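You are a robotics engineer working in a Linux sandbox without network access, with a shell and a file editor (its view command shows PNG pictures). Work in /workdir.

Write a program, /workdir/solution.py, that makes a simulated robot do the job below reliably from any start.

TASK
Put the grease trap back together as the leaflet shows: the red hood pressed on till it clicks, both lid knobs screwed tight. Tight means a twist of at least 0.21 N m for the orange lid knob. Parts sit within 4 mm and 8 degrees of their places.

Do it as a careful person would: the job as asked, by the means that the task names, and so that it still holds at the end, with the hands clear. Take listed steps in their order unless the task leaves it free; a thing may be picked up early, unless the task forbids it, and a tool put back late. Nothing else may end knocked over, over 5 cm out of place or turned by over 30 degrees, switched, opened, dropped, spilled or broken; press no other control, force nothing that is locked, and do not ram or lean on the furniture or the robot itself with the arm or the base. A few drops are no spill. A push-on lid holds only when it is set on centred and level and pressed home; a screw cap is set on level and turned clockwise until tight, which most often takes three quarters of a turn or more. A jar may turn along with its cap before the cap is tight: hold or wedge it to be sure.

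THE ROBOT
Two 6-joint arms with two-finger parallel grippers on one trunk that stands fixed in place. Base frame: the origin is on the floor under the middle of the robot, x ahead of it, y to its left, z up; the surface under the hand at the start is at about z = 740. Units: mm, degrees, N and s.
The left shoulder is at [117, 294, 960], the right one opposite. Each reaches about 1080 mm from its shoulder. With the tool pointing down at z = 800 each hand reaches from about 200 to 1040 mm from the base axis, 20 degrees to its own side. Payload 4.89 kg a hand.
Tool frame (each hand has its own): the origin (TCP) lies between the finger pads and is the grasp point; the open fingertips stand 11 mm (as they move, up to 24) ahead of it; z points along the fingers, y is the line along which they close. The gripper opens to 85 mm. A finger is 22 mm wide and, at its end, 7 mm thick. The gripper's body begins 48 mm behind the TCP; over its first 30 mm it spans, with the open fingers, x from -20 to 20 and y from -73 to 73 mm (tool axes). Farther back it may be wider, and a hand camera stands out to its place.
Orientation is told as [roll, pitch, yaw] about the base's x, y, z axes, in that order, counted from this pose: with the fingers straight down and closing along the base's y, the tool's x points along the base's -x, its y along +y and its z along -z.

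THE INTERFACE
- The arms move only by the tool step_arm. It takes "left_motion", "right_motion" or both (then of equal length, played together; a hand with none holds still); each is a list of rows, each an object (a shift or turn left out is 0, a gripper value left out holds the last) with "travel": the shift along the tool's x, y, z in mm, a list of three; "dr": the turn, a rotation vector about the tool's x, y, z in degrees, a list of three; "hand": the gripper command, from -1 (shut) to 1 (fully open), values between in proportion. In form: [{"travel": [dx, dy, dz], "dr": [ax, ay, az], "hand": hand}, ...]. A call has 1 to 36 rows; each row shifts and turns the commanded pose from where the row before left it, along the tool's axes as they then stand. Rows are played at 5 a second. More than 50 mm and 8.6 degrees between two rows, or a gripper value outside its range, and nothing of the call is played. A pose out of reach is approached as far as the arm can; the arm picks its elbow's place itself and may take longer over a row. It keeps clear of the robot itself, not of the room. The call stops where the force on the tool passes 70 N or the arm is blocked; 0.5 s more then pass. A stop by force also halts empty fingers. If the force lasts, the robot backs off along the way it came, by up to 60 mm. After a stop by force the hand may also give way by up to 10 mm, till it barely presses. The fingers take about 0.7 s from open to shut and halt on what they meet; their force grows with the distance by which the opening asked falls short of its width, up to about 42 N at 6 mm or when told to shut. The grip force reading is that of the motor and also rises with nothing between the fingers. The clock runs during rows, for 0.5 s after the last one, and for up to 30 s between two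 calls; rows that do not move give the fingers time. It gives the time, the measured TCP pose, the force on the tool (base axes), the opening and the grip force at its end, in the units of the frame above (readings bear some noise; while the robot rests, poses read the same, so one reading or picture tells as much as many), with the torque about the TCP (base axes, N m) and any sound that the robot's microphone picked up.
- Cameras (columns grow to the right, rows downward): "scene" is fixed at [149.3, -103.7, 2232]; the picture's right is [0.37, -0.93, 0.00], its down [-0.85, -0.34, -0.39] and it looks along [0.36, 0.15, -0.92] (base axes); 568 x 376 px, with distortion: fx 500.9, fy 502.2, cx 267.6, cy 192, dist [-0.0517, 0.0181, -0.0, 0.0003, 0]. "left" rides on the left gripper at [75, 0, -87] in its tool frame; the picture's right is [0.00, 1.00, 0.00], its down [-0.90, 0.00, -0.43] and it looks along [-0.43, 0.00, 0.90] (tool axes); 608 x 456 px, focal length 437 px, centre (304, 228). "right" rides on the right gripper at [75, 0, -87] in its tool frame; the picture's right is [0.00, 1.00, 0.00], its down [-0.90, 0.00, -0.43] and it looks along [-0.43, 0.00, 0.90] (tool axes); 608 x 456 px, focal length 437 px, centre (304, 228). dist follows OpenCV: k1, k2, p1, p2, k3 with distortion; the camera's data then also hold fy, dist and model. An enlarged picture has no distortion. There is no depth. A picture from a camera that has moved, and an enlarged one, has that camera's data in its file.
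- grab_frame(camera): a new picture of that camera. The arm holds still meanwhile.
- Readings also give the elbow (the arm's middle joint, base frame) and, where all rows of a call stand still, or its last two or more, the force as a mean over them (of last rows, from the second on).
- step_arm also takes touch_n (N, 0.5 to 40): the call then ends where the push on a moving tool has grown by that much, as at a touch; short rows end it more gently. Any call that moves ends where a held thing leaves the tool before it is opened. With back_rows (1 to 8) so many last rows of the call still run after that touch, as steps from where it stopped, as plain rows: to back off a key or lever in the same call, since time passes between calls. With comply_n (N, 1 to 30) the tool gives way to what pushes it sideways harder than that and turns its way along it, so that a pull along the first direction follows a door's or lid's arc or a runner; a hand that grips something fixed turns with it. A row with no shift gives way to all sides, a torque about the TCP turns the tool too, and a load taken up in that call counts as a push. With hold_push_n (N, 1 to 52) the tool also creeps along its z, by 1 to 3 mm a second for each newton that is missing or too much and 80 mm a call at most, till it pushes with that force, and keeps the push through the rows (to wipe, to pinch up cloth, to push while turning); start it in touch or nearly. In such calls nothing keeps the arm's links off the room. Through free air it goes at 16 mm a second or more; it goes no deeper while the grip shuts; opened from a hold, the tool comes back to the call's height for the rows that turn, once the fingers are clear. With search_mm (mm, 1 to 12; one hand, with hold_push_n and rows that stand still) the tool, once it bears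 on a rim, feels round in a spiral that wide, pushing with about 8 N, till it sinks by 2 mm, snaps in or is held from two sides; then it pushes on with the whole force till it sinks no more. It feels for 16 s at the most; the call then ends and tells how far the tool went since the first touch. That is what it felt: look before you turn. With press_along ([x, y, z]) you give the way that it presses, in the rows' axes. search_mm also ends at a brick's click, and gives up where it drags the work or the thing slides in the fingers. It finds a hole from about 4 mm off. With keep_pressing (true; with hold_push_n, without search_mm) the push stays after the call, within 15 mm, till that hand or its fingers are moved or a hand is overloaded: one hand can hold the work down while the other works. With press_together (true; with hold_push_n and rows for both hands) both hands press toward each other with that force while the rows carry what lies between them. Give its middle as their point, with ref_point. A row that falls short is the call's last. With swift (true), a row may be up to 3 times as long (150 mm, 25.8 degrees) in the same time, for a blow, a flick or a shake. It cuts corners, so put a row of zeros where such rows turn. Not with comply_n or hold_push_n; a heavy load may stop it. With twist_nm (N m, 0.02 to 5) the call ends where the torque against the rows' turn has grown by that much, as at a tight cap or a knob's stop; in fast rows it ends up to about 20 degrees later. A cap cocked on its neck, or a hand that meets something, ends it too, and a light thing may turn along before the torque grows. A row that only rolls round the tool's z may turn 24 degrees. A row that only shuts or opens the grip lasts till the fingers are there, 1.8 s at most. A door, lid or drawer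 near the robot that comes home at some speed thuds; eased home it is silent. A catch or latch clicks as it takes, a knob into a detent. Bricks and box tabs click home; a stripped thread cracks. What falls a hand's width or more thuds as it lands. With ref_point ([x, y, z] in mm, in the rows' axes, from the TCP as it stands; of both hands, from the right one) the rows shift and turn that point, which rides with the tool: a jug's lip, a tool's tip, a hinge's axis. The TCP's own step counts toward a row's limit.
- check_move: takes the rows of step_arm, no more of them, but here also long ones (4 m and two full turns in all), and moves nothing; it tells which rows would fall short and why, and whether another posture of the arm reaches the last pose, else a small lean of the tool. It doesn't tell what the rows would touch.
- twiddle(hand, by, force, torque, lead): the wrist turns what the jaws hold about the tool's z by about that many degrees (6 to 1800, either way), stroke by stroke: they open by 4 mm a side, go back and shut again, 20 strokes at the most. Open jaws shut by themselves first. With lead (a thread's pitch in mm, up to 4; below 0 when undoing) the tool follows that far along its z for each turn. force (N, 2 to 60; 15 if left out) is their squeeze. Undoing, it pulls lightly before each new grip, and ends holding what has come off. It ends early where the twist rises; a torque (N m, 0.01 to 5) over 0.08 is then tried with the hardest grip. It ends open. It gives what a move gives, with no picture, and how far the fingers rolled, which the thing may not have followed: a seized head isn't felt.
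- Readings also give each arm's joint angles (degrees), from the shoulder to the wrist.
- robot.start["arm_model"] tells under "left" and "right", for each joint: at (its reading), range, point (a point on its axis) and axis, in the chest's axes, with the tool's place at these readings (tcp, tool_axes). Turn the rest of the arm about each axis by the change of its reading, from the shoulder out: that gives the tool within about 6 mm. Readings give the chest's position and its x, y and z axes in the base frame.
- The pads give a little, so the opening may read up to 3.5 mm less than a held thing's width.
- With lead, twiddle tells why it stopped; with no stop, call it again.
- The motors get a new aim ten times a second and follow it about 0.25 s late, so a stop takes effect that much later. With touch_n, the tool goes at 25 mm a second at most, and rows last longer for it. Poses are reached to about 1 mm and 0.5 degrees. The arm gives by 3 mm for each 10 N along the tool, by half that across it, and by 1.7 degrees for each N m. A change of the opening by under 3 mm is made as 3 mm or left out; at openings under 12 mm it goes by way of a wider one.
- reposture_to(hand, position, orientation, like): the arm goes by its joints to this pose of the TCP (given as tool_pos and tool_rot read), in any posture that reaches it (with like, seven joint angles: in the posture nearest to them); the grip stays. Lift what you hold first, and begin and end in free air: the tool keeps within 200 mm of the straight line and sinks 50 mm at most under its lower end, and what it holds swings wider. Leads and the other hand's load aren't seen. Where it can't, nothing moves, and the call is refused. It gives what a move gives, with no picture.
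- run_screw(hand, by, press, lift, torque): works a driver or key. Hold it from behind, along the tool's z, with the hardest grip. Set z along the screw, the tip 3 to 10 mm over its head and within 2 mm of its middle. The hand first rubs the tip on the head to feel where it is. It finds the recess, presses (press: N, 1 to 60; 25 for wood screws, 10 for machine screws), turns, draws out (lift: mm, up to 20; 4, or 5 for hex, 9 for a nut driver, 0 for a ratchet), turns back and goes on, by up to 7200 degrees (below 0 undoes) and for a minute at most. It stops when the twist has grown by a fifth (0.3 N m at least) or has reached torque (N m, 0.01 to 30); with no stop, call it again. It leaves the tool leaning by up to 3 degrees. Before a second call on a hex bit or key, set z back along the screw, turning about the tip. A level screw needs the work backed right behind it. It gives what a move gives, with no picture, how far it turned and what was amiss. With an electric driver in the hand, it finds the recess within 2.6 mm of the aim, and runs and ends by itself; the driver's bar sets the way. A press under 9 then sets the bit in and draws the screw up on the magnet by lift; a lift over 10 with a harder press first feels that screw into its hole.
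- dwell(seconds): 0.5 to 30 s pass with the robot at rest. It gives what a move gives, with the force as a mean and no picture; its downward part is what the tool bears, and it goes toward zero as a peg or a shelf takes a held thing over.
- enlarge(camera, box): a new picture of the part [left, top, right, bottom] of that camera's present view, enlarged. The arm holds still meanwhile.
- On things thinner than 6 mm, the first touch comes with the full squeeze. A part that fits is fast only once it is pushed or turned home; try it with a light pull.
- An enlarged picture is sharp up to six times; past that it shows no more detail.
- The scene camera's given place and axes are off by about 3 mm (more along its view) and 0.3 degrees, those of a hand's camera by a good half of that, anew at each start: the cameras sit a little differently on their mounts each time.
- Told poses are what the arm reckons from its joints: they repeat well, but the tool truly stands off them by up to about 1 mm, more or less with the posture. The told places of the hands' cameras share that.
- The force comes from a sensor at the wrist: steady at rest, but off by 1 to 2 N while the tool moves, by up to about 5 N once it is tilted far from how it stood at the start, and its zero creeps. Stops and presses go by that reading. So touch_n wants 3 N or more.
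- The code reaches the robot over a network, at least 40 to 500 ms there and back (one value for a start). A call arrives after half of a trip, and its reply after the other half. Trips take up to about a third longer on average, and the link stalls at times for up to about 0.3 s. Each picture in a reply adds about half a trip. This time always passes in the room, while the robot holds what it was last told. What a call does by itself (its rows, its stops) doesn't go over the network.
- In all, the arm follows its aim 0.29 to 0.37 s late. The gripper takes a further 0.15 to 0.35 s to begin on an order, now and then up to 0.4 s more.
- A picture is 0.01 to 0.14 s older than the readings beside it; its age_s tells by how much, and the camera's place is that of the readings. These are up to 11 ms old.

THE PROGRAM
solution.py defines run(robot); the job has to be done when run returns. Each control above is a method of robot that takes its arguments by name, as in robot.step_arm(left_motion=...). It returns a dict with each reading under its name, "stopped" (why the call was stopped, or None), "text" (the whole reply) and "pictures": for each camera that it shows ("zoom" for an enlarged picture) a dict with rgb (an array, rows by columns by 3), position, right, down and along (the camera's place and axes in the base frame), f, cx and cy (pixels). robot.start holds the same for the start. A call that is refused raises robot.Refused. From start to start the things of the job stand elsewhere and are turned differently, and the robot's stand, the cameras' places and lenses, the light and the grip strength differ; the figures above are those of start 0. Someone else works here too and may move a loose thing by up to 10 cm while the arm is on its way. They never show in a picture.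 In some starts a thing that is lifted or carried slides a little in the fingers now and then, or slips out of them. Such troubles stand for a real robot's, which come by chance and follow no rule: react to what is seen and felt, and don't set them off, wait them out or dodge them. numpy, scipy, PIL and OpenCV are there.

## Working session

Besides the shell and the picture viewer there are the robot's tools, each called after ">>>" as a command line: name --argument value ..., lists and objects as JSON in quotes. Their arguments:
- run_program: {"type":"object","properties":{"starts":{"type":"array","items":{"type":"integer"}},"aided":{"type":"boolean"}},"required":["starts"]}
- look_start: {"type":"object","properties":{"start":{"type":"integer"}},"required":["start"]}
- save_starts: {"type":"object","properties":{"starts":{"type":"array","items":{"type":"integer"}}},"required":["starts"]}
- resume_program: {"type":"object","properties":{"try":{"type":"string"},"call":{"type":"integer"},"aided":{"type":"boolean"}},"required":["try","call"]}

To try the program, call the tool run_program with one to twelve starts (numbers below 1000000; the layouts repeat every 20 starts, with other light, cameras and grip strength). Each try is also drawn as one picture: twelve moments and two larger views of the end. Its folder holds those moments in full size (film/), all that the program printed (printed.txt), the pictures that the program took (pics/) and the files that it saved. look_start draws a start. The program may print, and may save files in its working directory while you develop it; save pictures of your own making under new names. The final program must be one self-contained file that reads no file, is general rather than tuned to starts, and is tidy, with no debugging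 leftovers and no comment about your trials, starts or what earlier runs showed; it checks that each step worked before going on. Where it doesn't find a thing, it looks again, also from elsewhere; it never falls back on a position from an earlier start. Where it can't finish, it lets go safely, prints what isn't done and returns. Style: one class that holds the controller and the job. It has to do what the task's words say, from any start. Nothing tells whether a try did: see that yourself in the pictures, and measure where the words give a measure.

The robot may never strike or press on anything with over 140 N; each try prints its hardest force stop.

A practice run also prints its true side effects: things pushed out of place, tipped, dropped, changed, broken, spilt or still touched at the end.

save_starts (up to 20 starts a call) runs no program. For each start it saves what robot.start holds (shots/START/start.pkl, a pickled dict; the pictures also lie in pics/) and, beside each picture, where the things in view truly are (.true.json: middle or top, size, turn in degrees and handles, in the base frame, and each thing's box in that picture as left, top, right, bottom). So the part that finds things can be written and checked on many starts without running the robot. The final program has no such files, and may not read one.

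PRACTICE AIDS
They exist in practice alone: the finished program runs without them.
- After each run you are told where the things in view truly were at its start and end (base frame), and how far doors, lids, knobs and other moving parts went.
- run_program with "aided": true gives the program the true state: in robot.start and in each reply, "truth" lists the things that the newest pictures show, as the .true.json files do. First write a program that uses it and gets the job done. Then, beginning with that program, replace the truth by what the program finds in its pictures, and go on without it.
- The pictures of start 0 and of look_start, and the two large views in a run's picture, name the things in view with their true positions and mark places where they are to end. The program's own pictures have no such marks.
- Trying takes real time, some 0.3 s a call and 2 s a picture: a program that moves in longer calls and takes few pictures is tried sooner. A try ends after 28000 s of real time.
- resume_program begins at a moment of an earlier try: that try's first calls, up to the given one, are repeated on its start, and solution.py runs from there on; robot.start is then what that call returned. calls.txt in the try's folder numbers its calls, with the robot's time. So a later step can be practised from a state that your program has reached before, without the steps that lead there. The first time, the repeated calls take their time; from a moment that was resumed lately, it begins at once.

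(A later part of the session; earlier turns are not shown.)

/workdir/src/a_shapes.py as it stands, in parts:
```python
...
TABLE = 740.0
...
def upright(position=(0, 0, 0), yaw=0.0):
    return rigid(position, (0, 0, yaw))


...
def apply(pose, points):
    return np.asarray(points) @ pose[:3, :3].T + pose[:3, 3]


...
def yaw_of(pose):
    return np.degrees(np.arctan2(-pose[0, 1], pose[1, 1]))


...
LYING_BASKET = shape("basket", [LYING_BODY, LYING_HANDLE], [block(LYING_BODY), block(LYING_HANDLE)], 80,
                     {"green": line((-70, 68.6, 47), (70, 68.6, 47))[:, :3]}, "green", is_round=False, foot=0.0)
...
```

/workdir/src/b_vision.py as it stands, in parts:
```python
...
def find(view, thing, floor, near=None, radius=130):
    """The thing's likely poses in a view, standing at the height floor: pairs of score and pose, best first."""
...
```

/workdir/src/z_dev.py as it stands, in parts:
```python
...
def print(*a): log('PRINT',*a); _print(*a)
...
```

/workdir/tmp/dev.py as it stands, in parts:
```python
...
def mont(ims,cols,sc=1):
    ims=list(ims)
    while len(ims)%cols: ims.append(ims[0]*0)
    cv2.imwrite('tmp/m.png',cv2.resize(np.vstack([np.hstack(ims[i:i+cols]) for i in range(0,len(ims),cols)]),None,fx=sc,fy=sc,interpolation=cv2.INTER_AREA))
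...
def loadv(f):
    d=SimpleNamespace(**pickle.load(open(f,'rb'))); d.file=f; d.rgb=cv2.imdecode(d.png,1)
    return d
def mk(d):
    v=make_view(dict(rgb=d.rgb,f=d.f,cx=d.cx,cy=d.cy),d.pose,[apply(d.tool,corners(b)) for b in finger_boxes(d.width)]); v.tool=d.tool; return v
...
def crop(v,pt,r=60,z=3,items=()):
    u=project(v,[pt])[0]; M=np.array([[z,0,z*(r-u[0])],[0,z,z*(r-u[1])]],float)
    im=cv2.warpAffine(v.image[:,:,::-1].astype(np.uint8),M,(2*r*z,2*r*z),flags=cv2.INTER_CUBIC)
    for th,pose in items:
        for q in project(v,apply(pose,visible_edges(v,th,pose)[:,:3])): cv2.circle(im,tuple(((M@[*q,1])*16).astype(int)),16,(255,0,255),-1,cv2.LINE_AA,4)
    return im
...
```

```bash
cd /workdir; cat src/z_dev.py; cat tmp/dev.py; cat tmp/x_resume.py; cat tmp/sum.sh; cat tmp/ed.py; ls runs/020_start9 | head -100; cat runs/020_start9/printed.txt | cut -c1-200
```

```text
import pickle, time, traceback
TN={'trap':'steel grease trap','standpipe':'white standpipe','hood':'red pipe hood','blue baffle':'blue baffle','yellow weir plate':'yellow weir plate','basket':'green strainer basket','lid':'grey trap lid','lid knob':'orange lid knob'}
np.set_printoptions(suppress=True,precision=1,linewidth=200)
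_print=print
def log(*a): _print(*a,file=open('log.txt','a'))
def print(*a): log('PRINT',*a); _print(*a)
def six(T): return np.r_[T[:3,3],turn_of(T)]
class Spy:
    def __init__(s,r): s.r=r; s.start=r.start; s.Refused=r.Refused; s.n=0; s.truth=None
    def __getattr__(s,k):
        def f(**a):
            s.n+=1; o=getattr(s.r,k)(**a); s.truth=o.get('truth') or s.truth
            if k not in('grab_frame','enlarge'):
                h='left' if 'left_motion' in a or a.get('hand')=='left' else 'right'
                ex=[l[:90] for l in o['text'].split('\n') if not l.startswith(('left','right','time','chest'))]
                log('   #%d'%s.n,o['time_s'],h[0],len(a.get(h+'_motion',[])),{x:y for x,y in a.items() if 'motion' not in x and x not in('press_along','ref_point')},o[h+'_tool_pos'],o[h+'_tool_rot'],'F',o[h+'_force'],o[h+'_wrist_torque'],'w',o[h+'_grip_width'],*ex)
            return o
        return f
class Dev(GreaseTrapJob):
    nv=0; tag=''
    def look(s,hand):
        v=super().look(hand); s.nv+=1
        log('   view',s.nv,s.tag,hand)
        return v
    def true(s,name,near):
        T=s.robot.truth or []
        if isinstance(T,dict): T=T.get('things',[])
        T=[t for t in T if t['name']==TN[name]]
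        if not T: return None
        t=min(T,key=lambda t:norm(np.array(t['centre'][:2])-near[:2,3])); return (t['centre'],t['yaw'],t['tilt'],t['foot_top_z'])
    def survey(s):
        super().survey()
        for it in [s.trap]+s.items: log('survey',it.thing.name,it.pose[:3,3],round(yaw_of(it.pose),1))
    def candidates(s,view,item,near=None):
        f=super().candidates(view,item,near)
        if f or near is not None: log('   cand',item.thing.name,[(round(float(a),2),*p[:2,3].round(1).tolist(),round(float(yaw_of(p)),1)) for a,p in f[:3]])
        return f
    def search(s,item): log('SEARCH',item.thing.name); super().search(item)
    def calibrate(s,hand):
        super().calibrate(hand); log('calib',hand,six(s.camera_shift[hand]).round(2).tolist(),s.trap.pose[:3,3],round(yaw_of(s.trap.pose),2))
    def sight_trap(s,view):
        th,off=s.landmark(); r=fit(th,s.trap.pose@off,[view],NEARLY_KNOWN); old=s.trap.pose
        ok=super().sight_trap(view); log('trap',round(r.support,2),s.trap.pose[:3,3],round(yaw_of(s.trap.pose),2),'change',six(inv(old)@s.trap.pose).round(2).tolist()); return ok
    def plan(s,item,*a):
        p=super().plan(item,*a); log('PLAN',item.thing.name,p.hand,'lean',round(lean_of(p.grasp)),'cost',round(p.cost,1),'yaws',round(yaw_of(p.source)),round(yaw_of(s.trap.pose@p.target))); return p
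    def sight_held(s,view,plan):
        old=plan.held; super().sight_held(view,plan); r=fit(plan.item.thing,view.tool@plan.seen,[view],SLIDING,(2,))
        log('inhand',plan.thing.name,round(r.support,2),'slid',round((inv(old)@plan.held)[2,3],1),'believed',(view.tool@plan.held)[:3,3],s.true(plan.item.thing.name,view.tool))
    def put_back(s):
        if s.carrying:
            n=s.carrying.thing.name; s.robot.dwell(seconds=1); s.robot.grab_frame(camera='scene'); log('FELL',n,'from',s.carrying.source[:3,3],'tool',s.tool(s.carrying.hand)[:3,3],s.true(n,s.carrying.source))
        super().put_back()
    def line_up(s,plan):
        if hasattr(plan,'lined'): log('RETRY',plan.thing.name,'short',round(s.short_of_seat(plan),1))
        plan.lined=1; super().line_up(plan)
    def push_down(s,hand,force,**o):
        if s.carrying: log('SPIRAL' if o else 'PUSH',s.carrying.thing.name,round(s.short_of_seat(s.carrying),1))
        super().push_down(hand,force,**o)
    def insert(s,plan):
        super().insert(plan); log('inserted',plan.thing.name,round(s.short_of_seat(plan),1),'off',(s.tool(plan.hand)-s.tool_at_seat(plan))[:2,3])
    def sits(s,hand,item,seat):
        n=s.nv; r=super().sits(hand,item,seat); log('sits',item.thing.name,r,'looks',s.nv-n,s.true(item.thing.name,s.tool(hand))); return r
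    def twist(s,hand,knob):
        t=super().twist(hand,knob); log('   twist',round(t,2)); s.tw=getattr(s,'tw',[])+[t]; return t
    def screw_knob(s,plan):
        super().screw_knob(plan); log('TIGHT',round(s.tw[-2],2),'after opening',round(s.tw[-1],2),'time',s.readings['time_s'])
class Rec(Dev):
    def look(s,hand):
        real=s.robot.r.grab_frame; box_={}
        g=Spy.__getattr__(s.robot,'grab_frame')
        def grab(**a): o=g(**a); box_['p']=o['pictures'][hand]; return o
        s.robot.grab_frame=grab
        v=super().look(hand); del s.robot.grab_frame
        st=[f.name for f in traceback.extract_stack()][-5:-1]
        p=box_['p']; h=s.carrying
        pickle.dump(dict(png=cv2.imencode('.png',p['rgb'])[1],f=p['f'],cx=p['cx'],cy=p['cy'],pose=v.pose,tool=v.tool,width=s.width(hand),hand=hand,stack=st,trap=s.trap.pose,
            items=[(i.thing.name,i.pose,i.seat) for i in s.items],hold=h and (h.item.thing.name,getattr(h,'held',None),h.source,getattr(h,'seen',None)),truth=s.robot.truth),open('v%03d.pkl'%s.nv,'wb'))
        return v
EXTRA=None
def run(robot):
    (EXTRA or Rec)(Spy(robot)).run()
import sys,pickle,json,time
G={}
exec(open('src/a_shapes.py').read()+open('src/b_vision.py').read(),globals())
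np.set_printoptions(suppress=True,linewidth=200)
TN={'trap':'steel grease trap','standpipe':'white standpipe','hood':'red pipe hood','blue baffle':'blue baffle','yellow weir plate':'yellow weir plate','basket':'green strainer basket','lid':'grey trap lid','lid knob':'orange lid knob'}
def campose(p):
    T=np.eye(4); T[:3,:3]=np.array([p['right'],p['down'],p['along']]).T; T[:3,3]=p['position']; return T
def truth(i):
    a={}
    for h in('left','right','scene'):
        for t in json.load(open(f'shots/{i%20}/pics/000_{h}.true.json'))['things']: a[(t['name'],*t['centre'])]=t
    return list(a.values())
def draw(view,items=(),mask=True):
    im=view.image[:,:,::-1].astype(np.uint8).copy()
    if mask: cv2.drawContours(im,cv2.findContours(view.usable,cv2.RETR_LIST,cv2.CHAIN_APPROX_SIMPLE)[0],-1,(255,0,255),1)
    for th,pose in items:
        for u in project(view,apply(pose,visible_edges(view,th,pose)[:,:3])): cv2.circle(im,tuple((u*16).astype(int)),14,(255,255,0),-1,cv2.LINE_AA,4)
    return im
def mont(ims,cols,sc=1):
    ims=list(ims)
    while len(ims)%cols: ims.append(ims[0]*0)
    cv2.imwrite('tmp/m.png',cv2.resize(np.vstack([np.hstack(ims[i:i+cols]) for i in range(0,len(ims),cols)]),None,fx=sc,fy=sc,interpolation=cv2.INTER_AREA))
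exec(open('src/c_arm.py').read(),globals())
import glob,os
THING={t.name:t for t in PARTS+(TRAP,)}
def loadv(f):
    d=SimpleNamespace(**pickle.load(open(f,'rb'))); d.file=f; d.rgb=cv2.imdecode(d.png,1)
    return d
def mk(d):
    v=make_view(dict(rgb=d.rgb,f=d.f,cx=d.cx,cy=d.cy),d.pose,[apply(d.tool,corners(b)) for b in finger_boxes(d.width)]); v.tool=d.tool; return v
def views(pat,where=None):
    for f in sorted(glob.glob(pat+'/v[0-9]*.pkl')):
        d=loadv(f)
        if where is None or where in d.stack: yield d
def crop(v,pt,r=60,z=3,items=()):
    u=project(v,[pt])[0]; M=np.array([[z,0,z*(r-u[0])],[0,z,z*(r-u[1])]],float)
    im=cv2.warpAffine(v.image[:,:,::-1].astype(np.uint8),M,(2*r*z,2*r*z),flags=cv2.INTER_CUBIC)
    for th,pose in items:
        for q in project(v,apply(pose,visible_edges(v,th,pose)[:,:3])): cv2.circle(im,tuple(((M@[*q,1])*16).astype(int)),16,(255,0,255),-1,cv2.LINE_AA,4)
    return im
def show(v,th,pose,label='',z=1,r=None):
    e=visible_edges(v,th,pose); n,miss,found,ok=match_edges(v,pose,e,2)
    u=project(v,[apply(pose,[0,0,th.top*.7])])[0] if r else np.array([304,228.]); r=r or 228
    M=np.array([[z,0,z*(r-u[0])],[0,z,z*(r-u[1])]],float)
    im=cv2.warpAffine(v.image[:,:,::-1].astype(np.uint8),M,(int(2*r*z),)*2,flags=cv2.INTER_CUBIC)
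    for q,a,k in zip(project(v,apply(pose,e[:,:3])),ok,found&(abs(miss)<1.2)):
        cv2.circle(im,tuple(((M@[*q,1])*16).astype(int)),24,(255,255,0) if a else (255,0,255) if k else (0,0,255),-1,cv2.LINE_AA,4)
    cv2.putText(im,label,(2,14),0,0.45,(0,255,255),1); return im
class Res(Rec):
    """takes the state from a recorded view and goes on with the job"""
    def run(s):
        d=pickle.load(open(STATE,'rb')); s.trap.pose=d['trap']
        for it,(n,p,seat) in zip(s.items,d['items']): it.pose,it.seat=p,seat
        a,b=(i.pose for i in s.items if i.thing.foot); s.stand=upright((*(a+b)[:2,3]/2,TABLE),yaw_of(a))
        s.clicked=True
        for it in [i for i in s.items if i.seat is None][:COUNT]:
            it.is_lost=LOST; s.persist(s.place,it)
EXTRA=Res
#!/bin/bash
for d in runs/$1_start*; do echo "== $d $(tail -1 $d/calls.txt | cut -c1-30)"; grep -E "^(FELL|PUSH|PRINT|RETRY|SPIRAL|SEARCH)|slid -?[1-9]|looks [23]|heard" $d/log.txt | grep -v "hold_push_n': 28.*snap" | cut -c1-${2:-150} | head -${3:-25}; done
A,B,C,D,Z=['/workdir/src/'+x for x in('a_shapes.py','b_vision.py','c_arm.py','d_job.py','z_dev.py')]
def sub(f,a,b,n=1):
    s=open(f).read(); assert a in s,(f,a); open(f,'w').write(s.replace(a,b) if n==0 else s.replace(a,b,n))
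def cut(f,a,b,new):
    s=open(f).read(); i=s.index(a); j=s.index(b,i+1) if b else len(s); open(f,'w').write(s[:i]+new+s[j:])
calls.txt
film
film.png
log.txt
pics
printed.txt
solution.py
v001.pkl
v002.pkl
v003.pkl
v004.pkl
v005.pkl
v006.pkl
v007.pkl
v008.pkl
v009.pkl
v010.pkl
v011.pkl
v012.pkl
v013.pkl
v014.pkl
v015.pkl
v016.pkl
v017.pkl
v018.pkl
v019.pkl
v020.pkl
v021.pkl
v022.pkl
v023.pkl
v024.pkl
v025.pkl
v026.pkl
v027.pkl
v028.pkl
v029.pkl
v030.pkl
v031.pkl
v032.pkl
v033.pkl
v034.pkl
v035.pkl
v036.pkl
v037.pkl
v038.pkl
v039.pkl
v040.pkl
v041.pkl
v042.pkl
v043.pkl
v044.pkl
v045.pkl
v046.pkl
v047.pkl
v048.pkl
v049.pkl
v050.pkl
v051.pkl
v052.pkl
v053.pkl
v054.pkl
v055.pkl
v056.pkl
v057.pkl
v058.pkl
v059.pkl
v060.pkl
v061.pkl
v062.pkl
v063.pkl
v064.pkl
v065.pkl
v066.pkl
v067.pkl
v068.pkl
v069.pkl
v070.pkl
v071.pkl
v072.pkl
v073.pkl
v074.pkl
v075.pkl
v076.pkl
v077.pkl
v078.pkl
v079.pkl
v080.pkl
v081.pkl
v082.pkl
v083.pkl
v084.pkl
v085.pkl
v086.pkl
v087.pkl
v088.pkl
v089.pkl
v090.pkl
v091.pkl
v092.pkl
v093.pkl
The basket has fallen over.
Trouble: the basket is nowhere to be seen.
The basket has fallen over.
Trouble: the basket is nowhere to be seen.
The basket has fallen over.
Trouble: the basket is nowhere to be seen.
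The basket has fallen over.
Trouble: the basket is nowhere to be seen.
The basket has fallen over.
Trouble: the basket is nowhere to be seen.
The basket has fallen over.
Trouble: the basket is nowhere to be seen.
The basket has fallen over.
```

```bash
cd /workdir; head -60 runs/020_start9/log.txt | cut -c1-220; echo ...; grep -n -A12 "fallen over" runs/020_start9/log.txt | grep -E "touch_n|fallen|cand" | cut -c1-240 | tail -40
```

```text
SEARCH basket
   #1 301.6 r 4 {} [412.8, -715.5, 1119.8] [-0.2, 0.1, -39.8] F [0.1, 0.4, -0.4] [-0.07, 0.03, -0.01] w 85.1
   #2 304.9 l 12 {} [674.3, 462.8, 1069.5] [0.2, -0.1, 3.7] F [0.3, 0.1, -0.6] [0.0, 0.02, 0.0] w 85.1
   view 1  left
   cand basket []
   #4 309.0 l 12 {} [674.1, 463.1, 1069.5] [0.0, -0.3, 74.0] F [0.0, -0.2, -0.2] [0.04, 0.0, 0.0] w 85.1
   view 2  left
   cand basket []
   #6 314.7 l 20 {} [673.8, 463.0, 1069.3] [0.1, -0.3, -65.9] F [0.5, 0.1, -0.4] [0.01, 0.05, 0.01] w 85.1
   view 3  left
   cand basket []
   #8 318.8 l 12 {} [673.9, 463.2, 1057.8] [-0.1, 0.0, 4.0] F [-0.1, -0.1, 0.3] [0.02, -0.04, 0.01] w 85.1
   view 4  left
   cand basket [(0.93, 764.6, 487.3, -71.2), (0.59, 771.3, 467.6, -71.3), (0.58, 758.0, 506.7, -71.2)]
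PRINT The basket has fallen over.
   #10 322.7 l 11 {} [806.7, 501.6, 873.7] [-0.2, -0.2, 18.8] F [0.6, -0.4, 0.5] [0.07, 0.06, 0.0] w 50.4
   #11 326.2 l 13 {'touch_n': 6} [806.7, 501.8, 823.0] [0.3, 0.0, 18.8] F [-0.2, -0.2, 0.0] [0.04, -0.04, 0.02] w 50.4
   #12 331.7 l 22 {'touch_n': 8} [714.0, 470.4, 841.6] [0.3, 0.0, 18.8] F [0.8, -0.3, 0.0] [0.07, 0.11, 0.0] w 50.4
   #13 334.7 l 10 {} [714.0, 470.3, 881.8] [0.3, 0.0, 18.8] F [-0.1, -0.3, -0.6] [0.06, -0.03, 0.01] w 50.4
   #14 337.5 l 9 {} [670.1, 463.5, 1069.9] [-0.4, -0.1, 4.1] F [0.2, 0.0, 0.2] [0.02, 0.02, 0.0] w 85.1
   view 5  left
   cand basket []
   #16 341.5 l 12 {} [670.4, 463.5, 1069.9] [0.0, 0.0, 74.1] F [-0.1, -0.5, -0.1] [0.07, -0.02, 0.0] w 85.1
   view 6  left
   cand basket []
   #18 347.2 l 20 {} [670.6, 463.6, 1070.2] [-0.2, -0.1, -65.7] F [0.1, -0.3, -0.1] [0.06, 0.0, -0.01] w 85.1
   view 7  left
   cand basket []
   #20 352.1 l 16 {} [266.2, 125.1, 1119.3] [0.1, 17.9, -55.1] F [-1.0, -0.2, -0.2] [0.06, -0.14, -0.04] w 85.1
   view 8  left
   #22 355.6 l 10 {} [414.8, 357.9, 1119.1] [0.1, 17.9, -9.8] F [-1.1, -1.2, 0.7] [0.16, -0.21, -0.06] w 85.1
   view 9  left
   #24 359.3 l 10 {} [354.1, 627.0, 1120.5] [0.1, 18.0, 35.1] F [0.4, -1.1, 1.0] [0.17, 0.0, -0.06] w 85.1
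   view 10  left
   #26 362.5 l 8 {} [586.0, 611.8, 1120.3] [-0.1, 8.1, 19.9] F [-0.5, -0.2, 0.6] [0.04, -0.11, -0.01] w 85.1
   view 11  left
   #28 365.9 l 8 {} [618.2, 370.7, 1119.8] [0.1, 7.9, -4.9] F [-0.8, -0.2, 0.2] [0.02, -0.14, -0.01] w 85.1
   view 12  left
   #30 369.2 l 8 {} [544.6, 140.0, 1119.5] [0.0, 8.1, -29.9] F [0.1, 0.0, 0.4] [0.01, -0.01, -0.01] w 85.1
   view 13  left
   #32 372.4 l 8 {} [380.8, -38.9, 1118.6] [0.2, 7.9, -54.9] F [-0.2, 0.0, 0.1] [0.02, -0.04, 0.0] w 85.1
   view 14  left
   #34 378.0 l 20 {} [412.1, 716.0, 1120.0] [0.0, 0.0, 39.9] F [0.0, -0.5, -0.1] [0.1, -0.01, 0.0] w 85.1
   #35 382.6 r 18 {} [267.3, -124.6, 1120.1] [-0.2, 18.2, 54.9] F [-0.3, -0.1, 0.0] [0.0, -0.04, 0.01] w 85.1
   view 15  right
   #37 386.1 r 10 {} [414.8, -357.9, 1120.4] [0.1, 17.9, 9.8] F [-0.9, 0.5, 0.0] [-0.1, -0.11, 0.03] w 85.1
   view 16  right
   #39 389.6 r 10 {} [355.5, -626.5, 1119.6] [0.1, 18.2, -34.9] F [0.1, 0.4, -0.1] [-0.1, 0.03, 0.04] w 85.1
   view 17  right
   #41 392.8 r 8 {} [586.7, -611.3, 1119.8] [0.1, 8.1, -20.1] F [-0.6, 0.0, -0.2] [-0.03, -0.08, 0.0] w 85.1
   view 18  right
   #43 395.9 r 8 {} [618.0, -370.7, 1120.3] [0.0, 7.7, 5.3] F [-0.5, 0.2, 0.5] [-0.05, -0.08, 0.02] w 85.1
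   view 19  right
   #45 399.1 r 8 {} [544.8, -139.6, 1120.5] [0.0, 7.7, 30.1] F [-0.4, 0.4, 0.1] [-0.09, -0.06, 0.02] w 85.1
   view 20  right
   #47 402.2 r 8 {} [381.0, 39.1, 1120.8] [0.0, 7.9, 54.9] F [-0.4, 0.0, -0.2] [-0.03, -0.03, 0.01] w 85.1
   view 21  right
   #49 407.7 r 20 {} [411.5, -715.5, 1120.6] [0.1, -0.2, -39.9] F [0.3, 0.4, -0.1] [-0.08, 0.04, 0.0] w 85.1
   #50 411.9 l 16 {} [354.5, 213.1, 1120.0] [-0.2, 2.3, -34.9] F [-0.2, -0.3, -0.3] [0.06, -0.05, 0.0] w 85.1
   view 22  left
...
15:PRINT The basket has fallen over.
17-   #11 326.2 l 13 {'touch_n': 6} [806.7, 501.8, 823.0] [0.3, 0.0, 18.8] F [-0.2, -0.2, 0.0] [0.04, -0.04, 0.02] w 50.4
18-   #12 331.7 l 22 {'touch_n': 8} [714.0, 470.4, 841.6] [0.3, 0.0, 18.8] F [0.8, -0.3, 0.0] [0.07, 0.11, 0.0] w 50.4
22-   cand basket []
25-   cand basket []
103:PRINT The basket has fallen over.
105-   #89 491.1 l 13 {'touch_n': 6} [772.9, 489.3, 823.1] [0.0, -0.2, 18.3] F [-0.1, -0.3, 0.6] [0.07, -0.01, 0.0] w 50.4
106-   #90 496.5 l 22 {'touch_n': 8} [680.6, 458.3, 841.5] [0.0, -0.2, 18.8] F [0.8, 0.2, -0.1] [0.0, 0.1, 0.0] w 50.4
110-   cand basket []
113-   cand basket []
221:PRINT The basket has fallen over.
223-   #185 698.2 l 13 {'touch_n': 6} [740.2, 479.1, 824.3] [0.3, -0.2, 19.0] F [0.4, -0.2, 0.1] [0.04, 0.05, 0.01] w 50.4
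224-   #186 703.7 l 22 {'touch_n': 8} [647.8, 447.6, 841.7] [0.3, -0.2, 19.0] F [0.8, 0.0, -0.3] [0.02, 0.09, -0.01] w 50.4
228-   cand basket []
231-   cand basket []
309:PRINT The basket has fallen over.
311-   #263 863.2 l 13 {'touch_n': 6} [710.4, 468.5, 823.7] [0.0, -0.2, 18.6] F [0.5, -0.1, 0.5] [0.04, 0.06, 0.01] w 50.4
312-   #264 868.7 l 22 {'touch_n': 8} [618.1, 437.6, 841.9] [-0.2, 0.3, 19.1] F [0.9, 0.5, 0.3] [-0.05, 0.12, 0.0] w 50.4
316-   cand basket []
319-   cand basket []
397:PRINT The basket has fallen over.
399-   #341 1027.8 l 12 {'touch_n': 6} [679.3, 458.6, 822.8] [-0.1, -0.1, 19.1] F [0.5, 0.3, 0.3] [-0.03, 0.06, 0.0] w 50.4
400-   #342 1033.3 l 22 {'touch_n': 8} [588.0, 426.3, 841.9] [-0.1, -0.1, 19.1] F [0.7, 0.5, 0.2] [-0.06, 0.1, -0.01] w 50.4
404-   cand basket []
407-   cand basket []
495:PRINT The basket has fallen over.
497-   #425 1205.8 l 12 {'touch_n': 6} [646.6, 447.1, 823.2] [0.1, 0.1, 19.2] F [0.6, 0.5, 0.7] [-0.04, 0.08, 0.0] w 50.4
498-   #426 1211.3 l 22 {'touch_n': 8} [555.2, 414.6, 841.5] [0.1, 0.1, 19.2] F [0.4, 0.7, 0.3] [-0.09, 0.06, -0.01] w 50.4
502-   cand basket []
505-   cand basket []
593:PRINT The basket has fallen over.
595-   #509 1380.7 l 13 {'touch_n': 6} [613.7, 435.6, 822.8] [0.0, 0.0, 19.2] F [0.7, 0.1, 0.6] [0.0, 0.1, 0.0] w 50.4
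596-   #510 1386.2 l 22 {'touch_n': 8} [521.6, 403.0, 841.0] [0.0, 0.0, 19.2] F [1.5, 0.1, 0.2] [0.02, 0.22, 0.0] w 50.4
600-   cand basket []
603-   cand basket []
```

View /workdir/runs/020_start9/film.png

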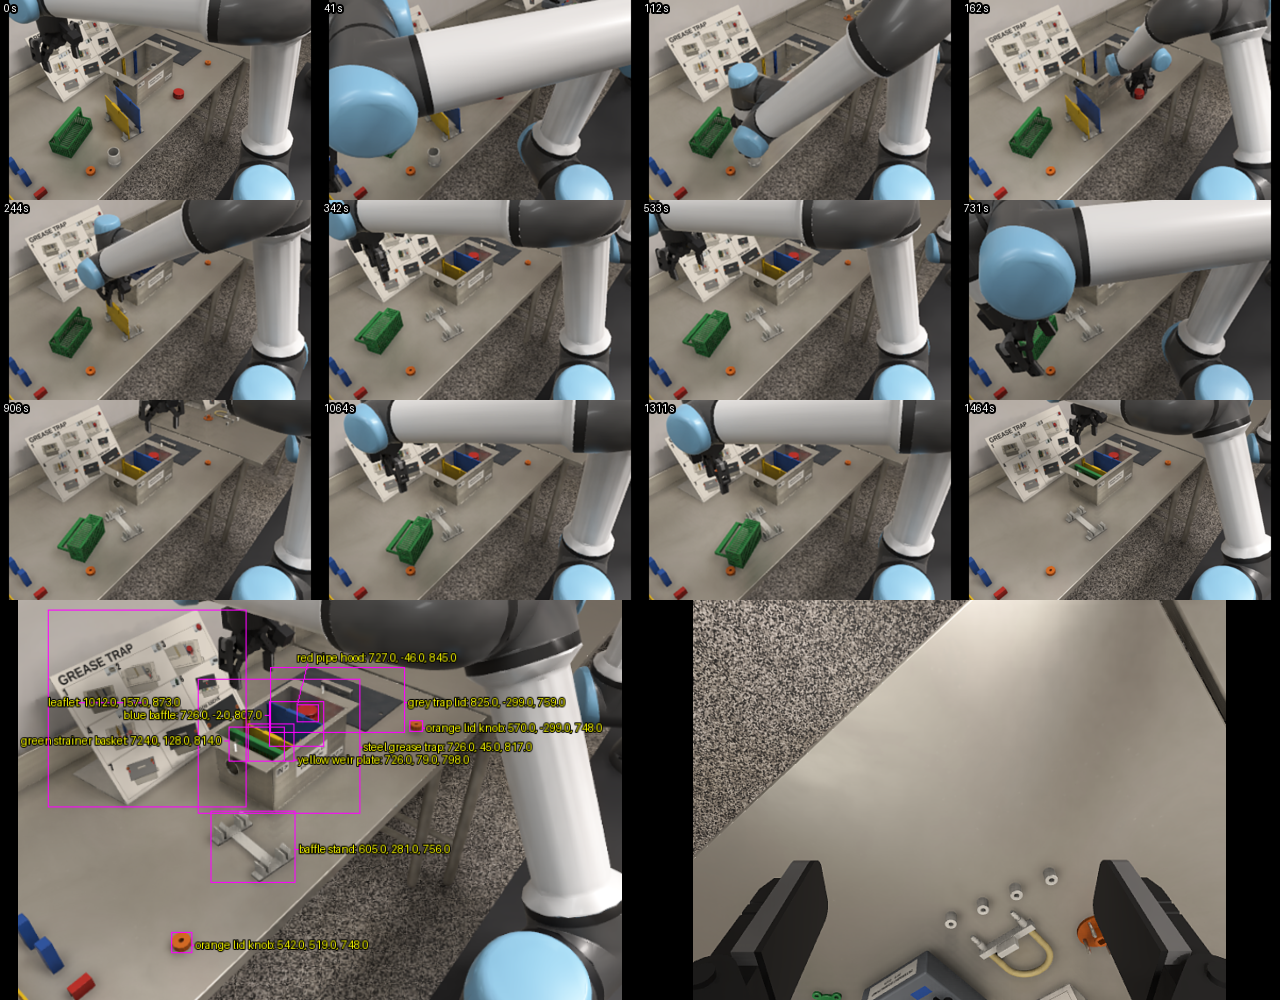

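```bash
cd /workdir; grep -l FELL runs/*/log.txt; for f in $(grep -l FELL runs/*/log.txt); do echo $f; grep -B7 FELL $f | cut -c1-260; done
```

```text
runs/019_start19/log.txt
runs/019_start19/log.txt
   #148 348.4 r 5 {} [709.4, -190.2, 809.1] [0.0, 0.0, -2.2] F [-0.2, 0.1, 0.3] [-0.02, -0.02, 0.01] w 42.4
   #149 351.0 r 9 {'touch_n': 6} [709.8, -190.4, 783.4] [0.0, 0.0, -2.2] F [-0.5, 0.7, 0.8] [-0.1, -0.07, 0.01] w 42.4
   #150 353.1 r 1 {} [709.8, -190.5, 783.6] [0.1, 0.0, -2.2] F [0.1, 0.0, 0.1] [0.02, -0.24, 0.01] w 17.9
   view 54  right
   #152 355.0 r 21 {} [709.7, -190.4, 892.8] [0.1, 0.0, -2.2] F [-0.3, 0.1, -0.4] [-0.02, -0.04, 0.0] w 0.0 stopped in row 5 (right hand): the held thing left the tool; the commanded pose is now the
PRINT Trouble: the lid left the fingers.
   #153 356.7 r 0 {'seconds': 1} [709.5, -190.4, 892.9] [0.0, 0.0, -2.2] F [-0.4, 0.4, 0.2] [-0.06, -0.04, -0.01] w 0.0
FELL lid from [ 710.2 -190.   739.3] tool [ 709.7 -190.4  892.8] ([710.0, -190.0, 759.0], -2.0, 0, [740.0, 778.0])
```

```bash
cd /workdir; grep -n -B4 -A3 "left the tool" runs/018_start9/log.txt runs/019_start3/log.txt | cut -c1-260; grep -l "left the tool" runs/*/log.txt runs/*/printed.txt; grep -n "left the" runs/*/printed.txt | cut -c1-200; sed -n 112,124p runs/018_start9/calls.txt | cut -c1-200
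```

```text
runs/018_start9/log.txt-195-   #114 289.3 l 5 {} [704.7, 465.6, 875.6] [0.1, 0.0, -71.2] F [0.0, -0.2, 0.6] [0.04, 0.0, 0.0] w 38.4
runs/018_start9/log.txt-196-   #115 292.1 l 9 {'touch_n': 6} [704.6, 465.6, 849.7] [0.1, 0.0, -71.2] F [0.4, -0.7, 0.2] [0.11, 0.04, 0.0] w 38.4
runs/018_start9/log.txt-197-   #116 293.8 l 1 {} [704.6, 465.6, 849.7] [0.2, 0.0, -71.1] F [0.6, -0.5, 0.3] [0.1, 0.03, 0.01] w 14.1
runs/018_start9/log.txt-198-   view 41  left
runs/018_start9/log.txt:199:   #118 296.1 l 19 {} [703.9, 465.1, 973.1] [0.3, 0.0, -71.2] F [0.1, -0.5, 0.4] [0.08, 0.01, -0.01] w 0.0 stopped in row 5 (left hand): the held thing left the tool; the commanded pose is now the 
runs/018_start9/log.txt-200-PRINT Trouble: the basket left the fingers.
runs/018_start9/log.txt-201-   #119 297.8 l 1 {} [703.9, 465.1, 973.1] [0.1, 0.0, -71.2] F [0.0, -0.4, -0.3] [0.06, -0.01, 0.01] w 22.0
runs/018_start9/log.txt-202-   #120 299.8 l 5 {} [703.9, 465.2, 1001.7] [0.1, 0.0, -71.2] F [0.1, -0.1, -0.7] [0.02, -0.01, -0.02] w 22.0
runs/009_start0/log.txt
runs/018_start9/log.txt
runs/019_start19/log.txt
runs/018_start9/printed.txt:1:Trouble: the basket left the fingers.
runs/019_start19/printed.txt:1:Trouble: the lid left the fingers.
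112 286.7 s step_arm
113 287.1 s grab_frame
114 289.3 s step_arm
115 292.1 s step_arm
116 293.8 s step_arm
117 294.2 s grab_frame
118 296.1 s step_arm
119 297.8 s step_arm
120 299.8 s step_arm
121 301.6 s step_arm
122 301.9 s grab_frame
123 305.8 s step_arm
124 306.1 s grab_frame
```

```bash
cd /workdir; grep -n -B4 -A3 "left the tool" runs/009_start0/log.txt | cut -c1-400; grep -n "width\|SEARCH\|PRINT" runs/019_start3/log.txt | head; grep -n -B3 -A3 "PRINT" runs/019_start3/log.txt | cut -c1-200 | head -30; grep -h "PRINT" runs/01[5-9]*/log.txt | sort | uniq -c
```

```text
2-left go [ 768.  555. 1000.] [0, 0, 0] -> [768.3, 555.0, 999.5] [0.0, 0.1, 0.0] None [-0.6, -0.4, 0.4] 65.2 [69.7, 101.5, 90.0, -21.5] [670.9  21.5 -21.5]
3-left go [768. 555. 838.] [0, 0, 0] -> [767.9, 555.0, 838.6] [0.0, 0.0, 0.0] None [-0.1, -0.4, 0.7] 65.2 [81.3, 121.4, 90.0, -21.5] [619.9  21.5 -21.5]
4-left go [768. 555. 838.] [0, 0, 0] -> [768.0, 555.0, 837.7] [0.0, 0.0, 0.0] None [-0.3, -0.4, 0.6] 65.2 [81.4, 121.6, 90.0, -21.5] [619.9  21.5 -21.5]
5-left go [768. 555. 793.] [0, 0, 0] -> [767.8, 554.9, 793.3] [0.0, 0.0, 0.0] None [-0.2, -0.2, -0.1] 65.2 [82.9, 126.4, 90.0, -21.5] [612.6  21.5 -21.5]
6:left go [ 768.  555. 1000.] [0, 0, 0] -> [767.8, 554.6, 994.4] [0.0, -0.1, 0.0] stopped in row 9 (left hand): the held thing left the tool; the commanded pose is now the measured one [-0.5, 0.0, -0.3] 0.0 [70.5, 102.5, 90.0, -21.5] [667.3  21.5 -21.5]
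7-left go [ 652.3  156.3 1000. ] [0, 0, 83] -> [652.0, 156.3, 999.7] [-0.1, 0.0, 83.0] None [-0.4, 0.0, 0.4] 0.0 [84.9, 106.9, 90.0, 95.0] [603.4 -12.1  95.1]
8-left go [652.3 156.3 870. ] [0, 0, 83] -> [652.9, 156.3, 869.9] [0.1, 0.1, 83.0] None [-0.6, -0.5, 0.5] 0.0 [94.3, 123.7, 89.9, 95.0] [556.4 -12.   95. ]
9-left go [652.3 156.3 870. ] [0, 0, 83] -> [651.8, 155.8, 869.8] [0.0, 0.1, 82.9] None [-0.5, -0.1, -0.1] 0.0 [94.5, 123.8, 89.9, 95.0] [555.1 -12.1  95. ]
420:PRINT The grease trap is back together.
417-   view 65  right
418-sits lid knob True looks 1 ([664.0, 152.0, 887.0], -164.0, 0, [879.0, 896.0])
419-TIGHT 0.39 after opening 0.04 time 702.8
420:PRINT The grease trap is back together.
421-   #267 708.5 r 24 {} [413.8, -716.4, 1117.7] [-0.1, 0.0, -39.8] F [-0.5, 1.0, -0.1] [-0.15, -0.05, 0.04] w 85.2
      1 PRINT Not done: basket, lid, lid knob, lid knob
      1 PRINT Not done: lid knob, lid knob
      1 PRINT Not done: standpipe, hood, blue baffle, yellow weir plate, basket, lid, lid knob, lid knob
     25 PRINT The grease trap is back together.
      1 PRINT The lid knob stopped 10 mm over its seat.
      1 PRINT The lid knob stopped 8 mm over its seat.
      3 PRINT The lid knob stopped 9 mm over its seat.
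      1 PRINT Trouble: the basket is not where it was.
      5 PRINT Trouble: the basket is nowhere to be seen.
      1 PRINT Trouble: the basket left the fingers.
      1 PRINT Trouble: the blue baffle does not go onto its seat.
      7 PRINT Trouble: the fingers did not close on the standpipe.
      1 PRINT Trouble: the lid knob does not go in
      2 PRINT Trouble: the lid knob is not where it was.
      6 PRINT Trouble: the lid knob is nowhere to be seen.
      1 PRINT Trouble: the lid left the fingers.
      1 PRINT Trouble: the standpipe is not where it was.
```

```bash
cd /workdir; cat > tmp/q20.py <<'E'
exec(open('tmp/dev.py').read())
ims=[]
for n in (1,2,3,4):
    d=loadv('runs/020_start9/v%03d.pkl'%n); v=mk(d)
    s,p=find(v,LYING_BASKET,TABLE,upright((764,487,740)))[0]; print(s,p[:3,3],yaw_of(p))
    ims.append(crop(v,apply(p,[0,20,40]),r=130,z=2))
mont(ims,2)
E
python3 tmp/q20.py
```

```text
0.875 [765.16118434 486.505446   740.13555254] -71.08014234231565
0.9471153846153846 [765.20937006 484.83803655 740.10028294] -71.19706075822324
0.9666666666666667 [766.09003865 488.82521918 740.20993208] -71.19577655970527
0.9182692307692307 [764.56745072 487.25671402 740.07818386] -71.14855040851381
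```

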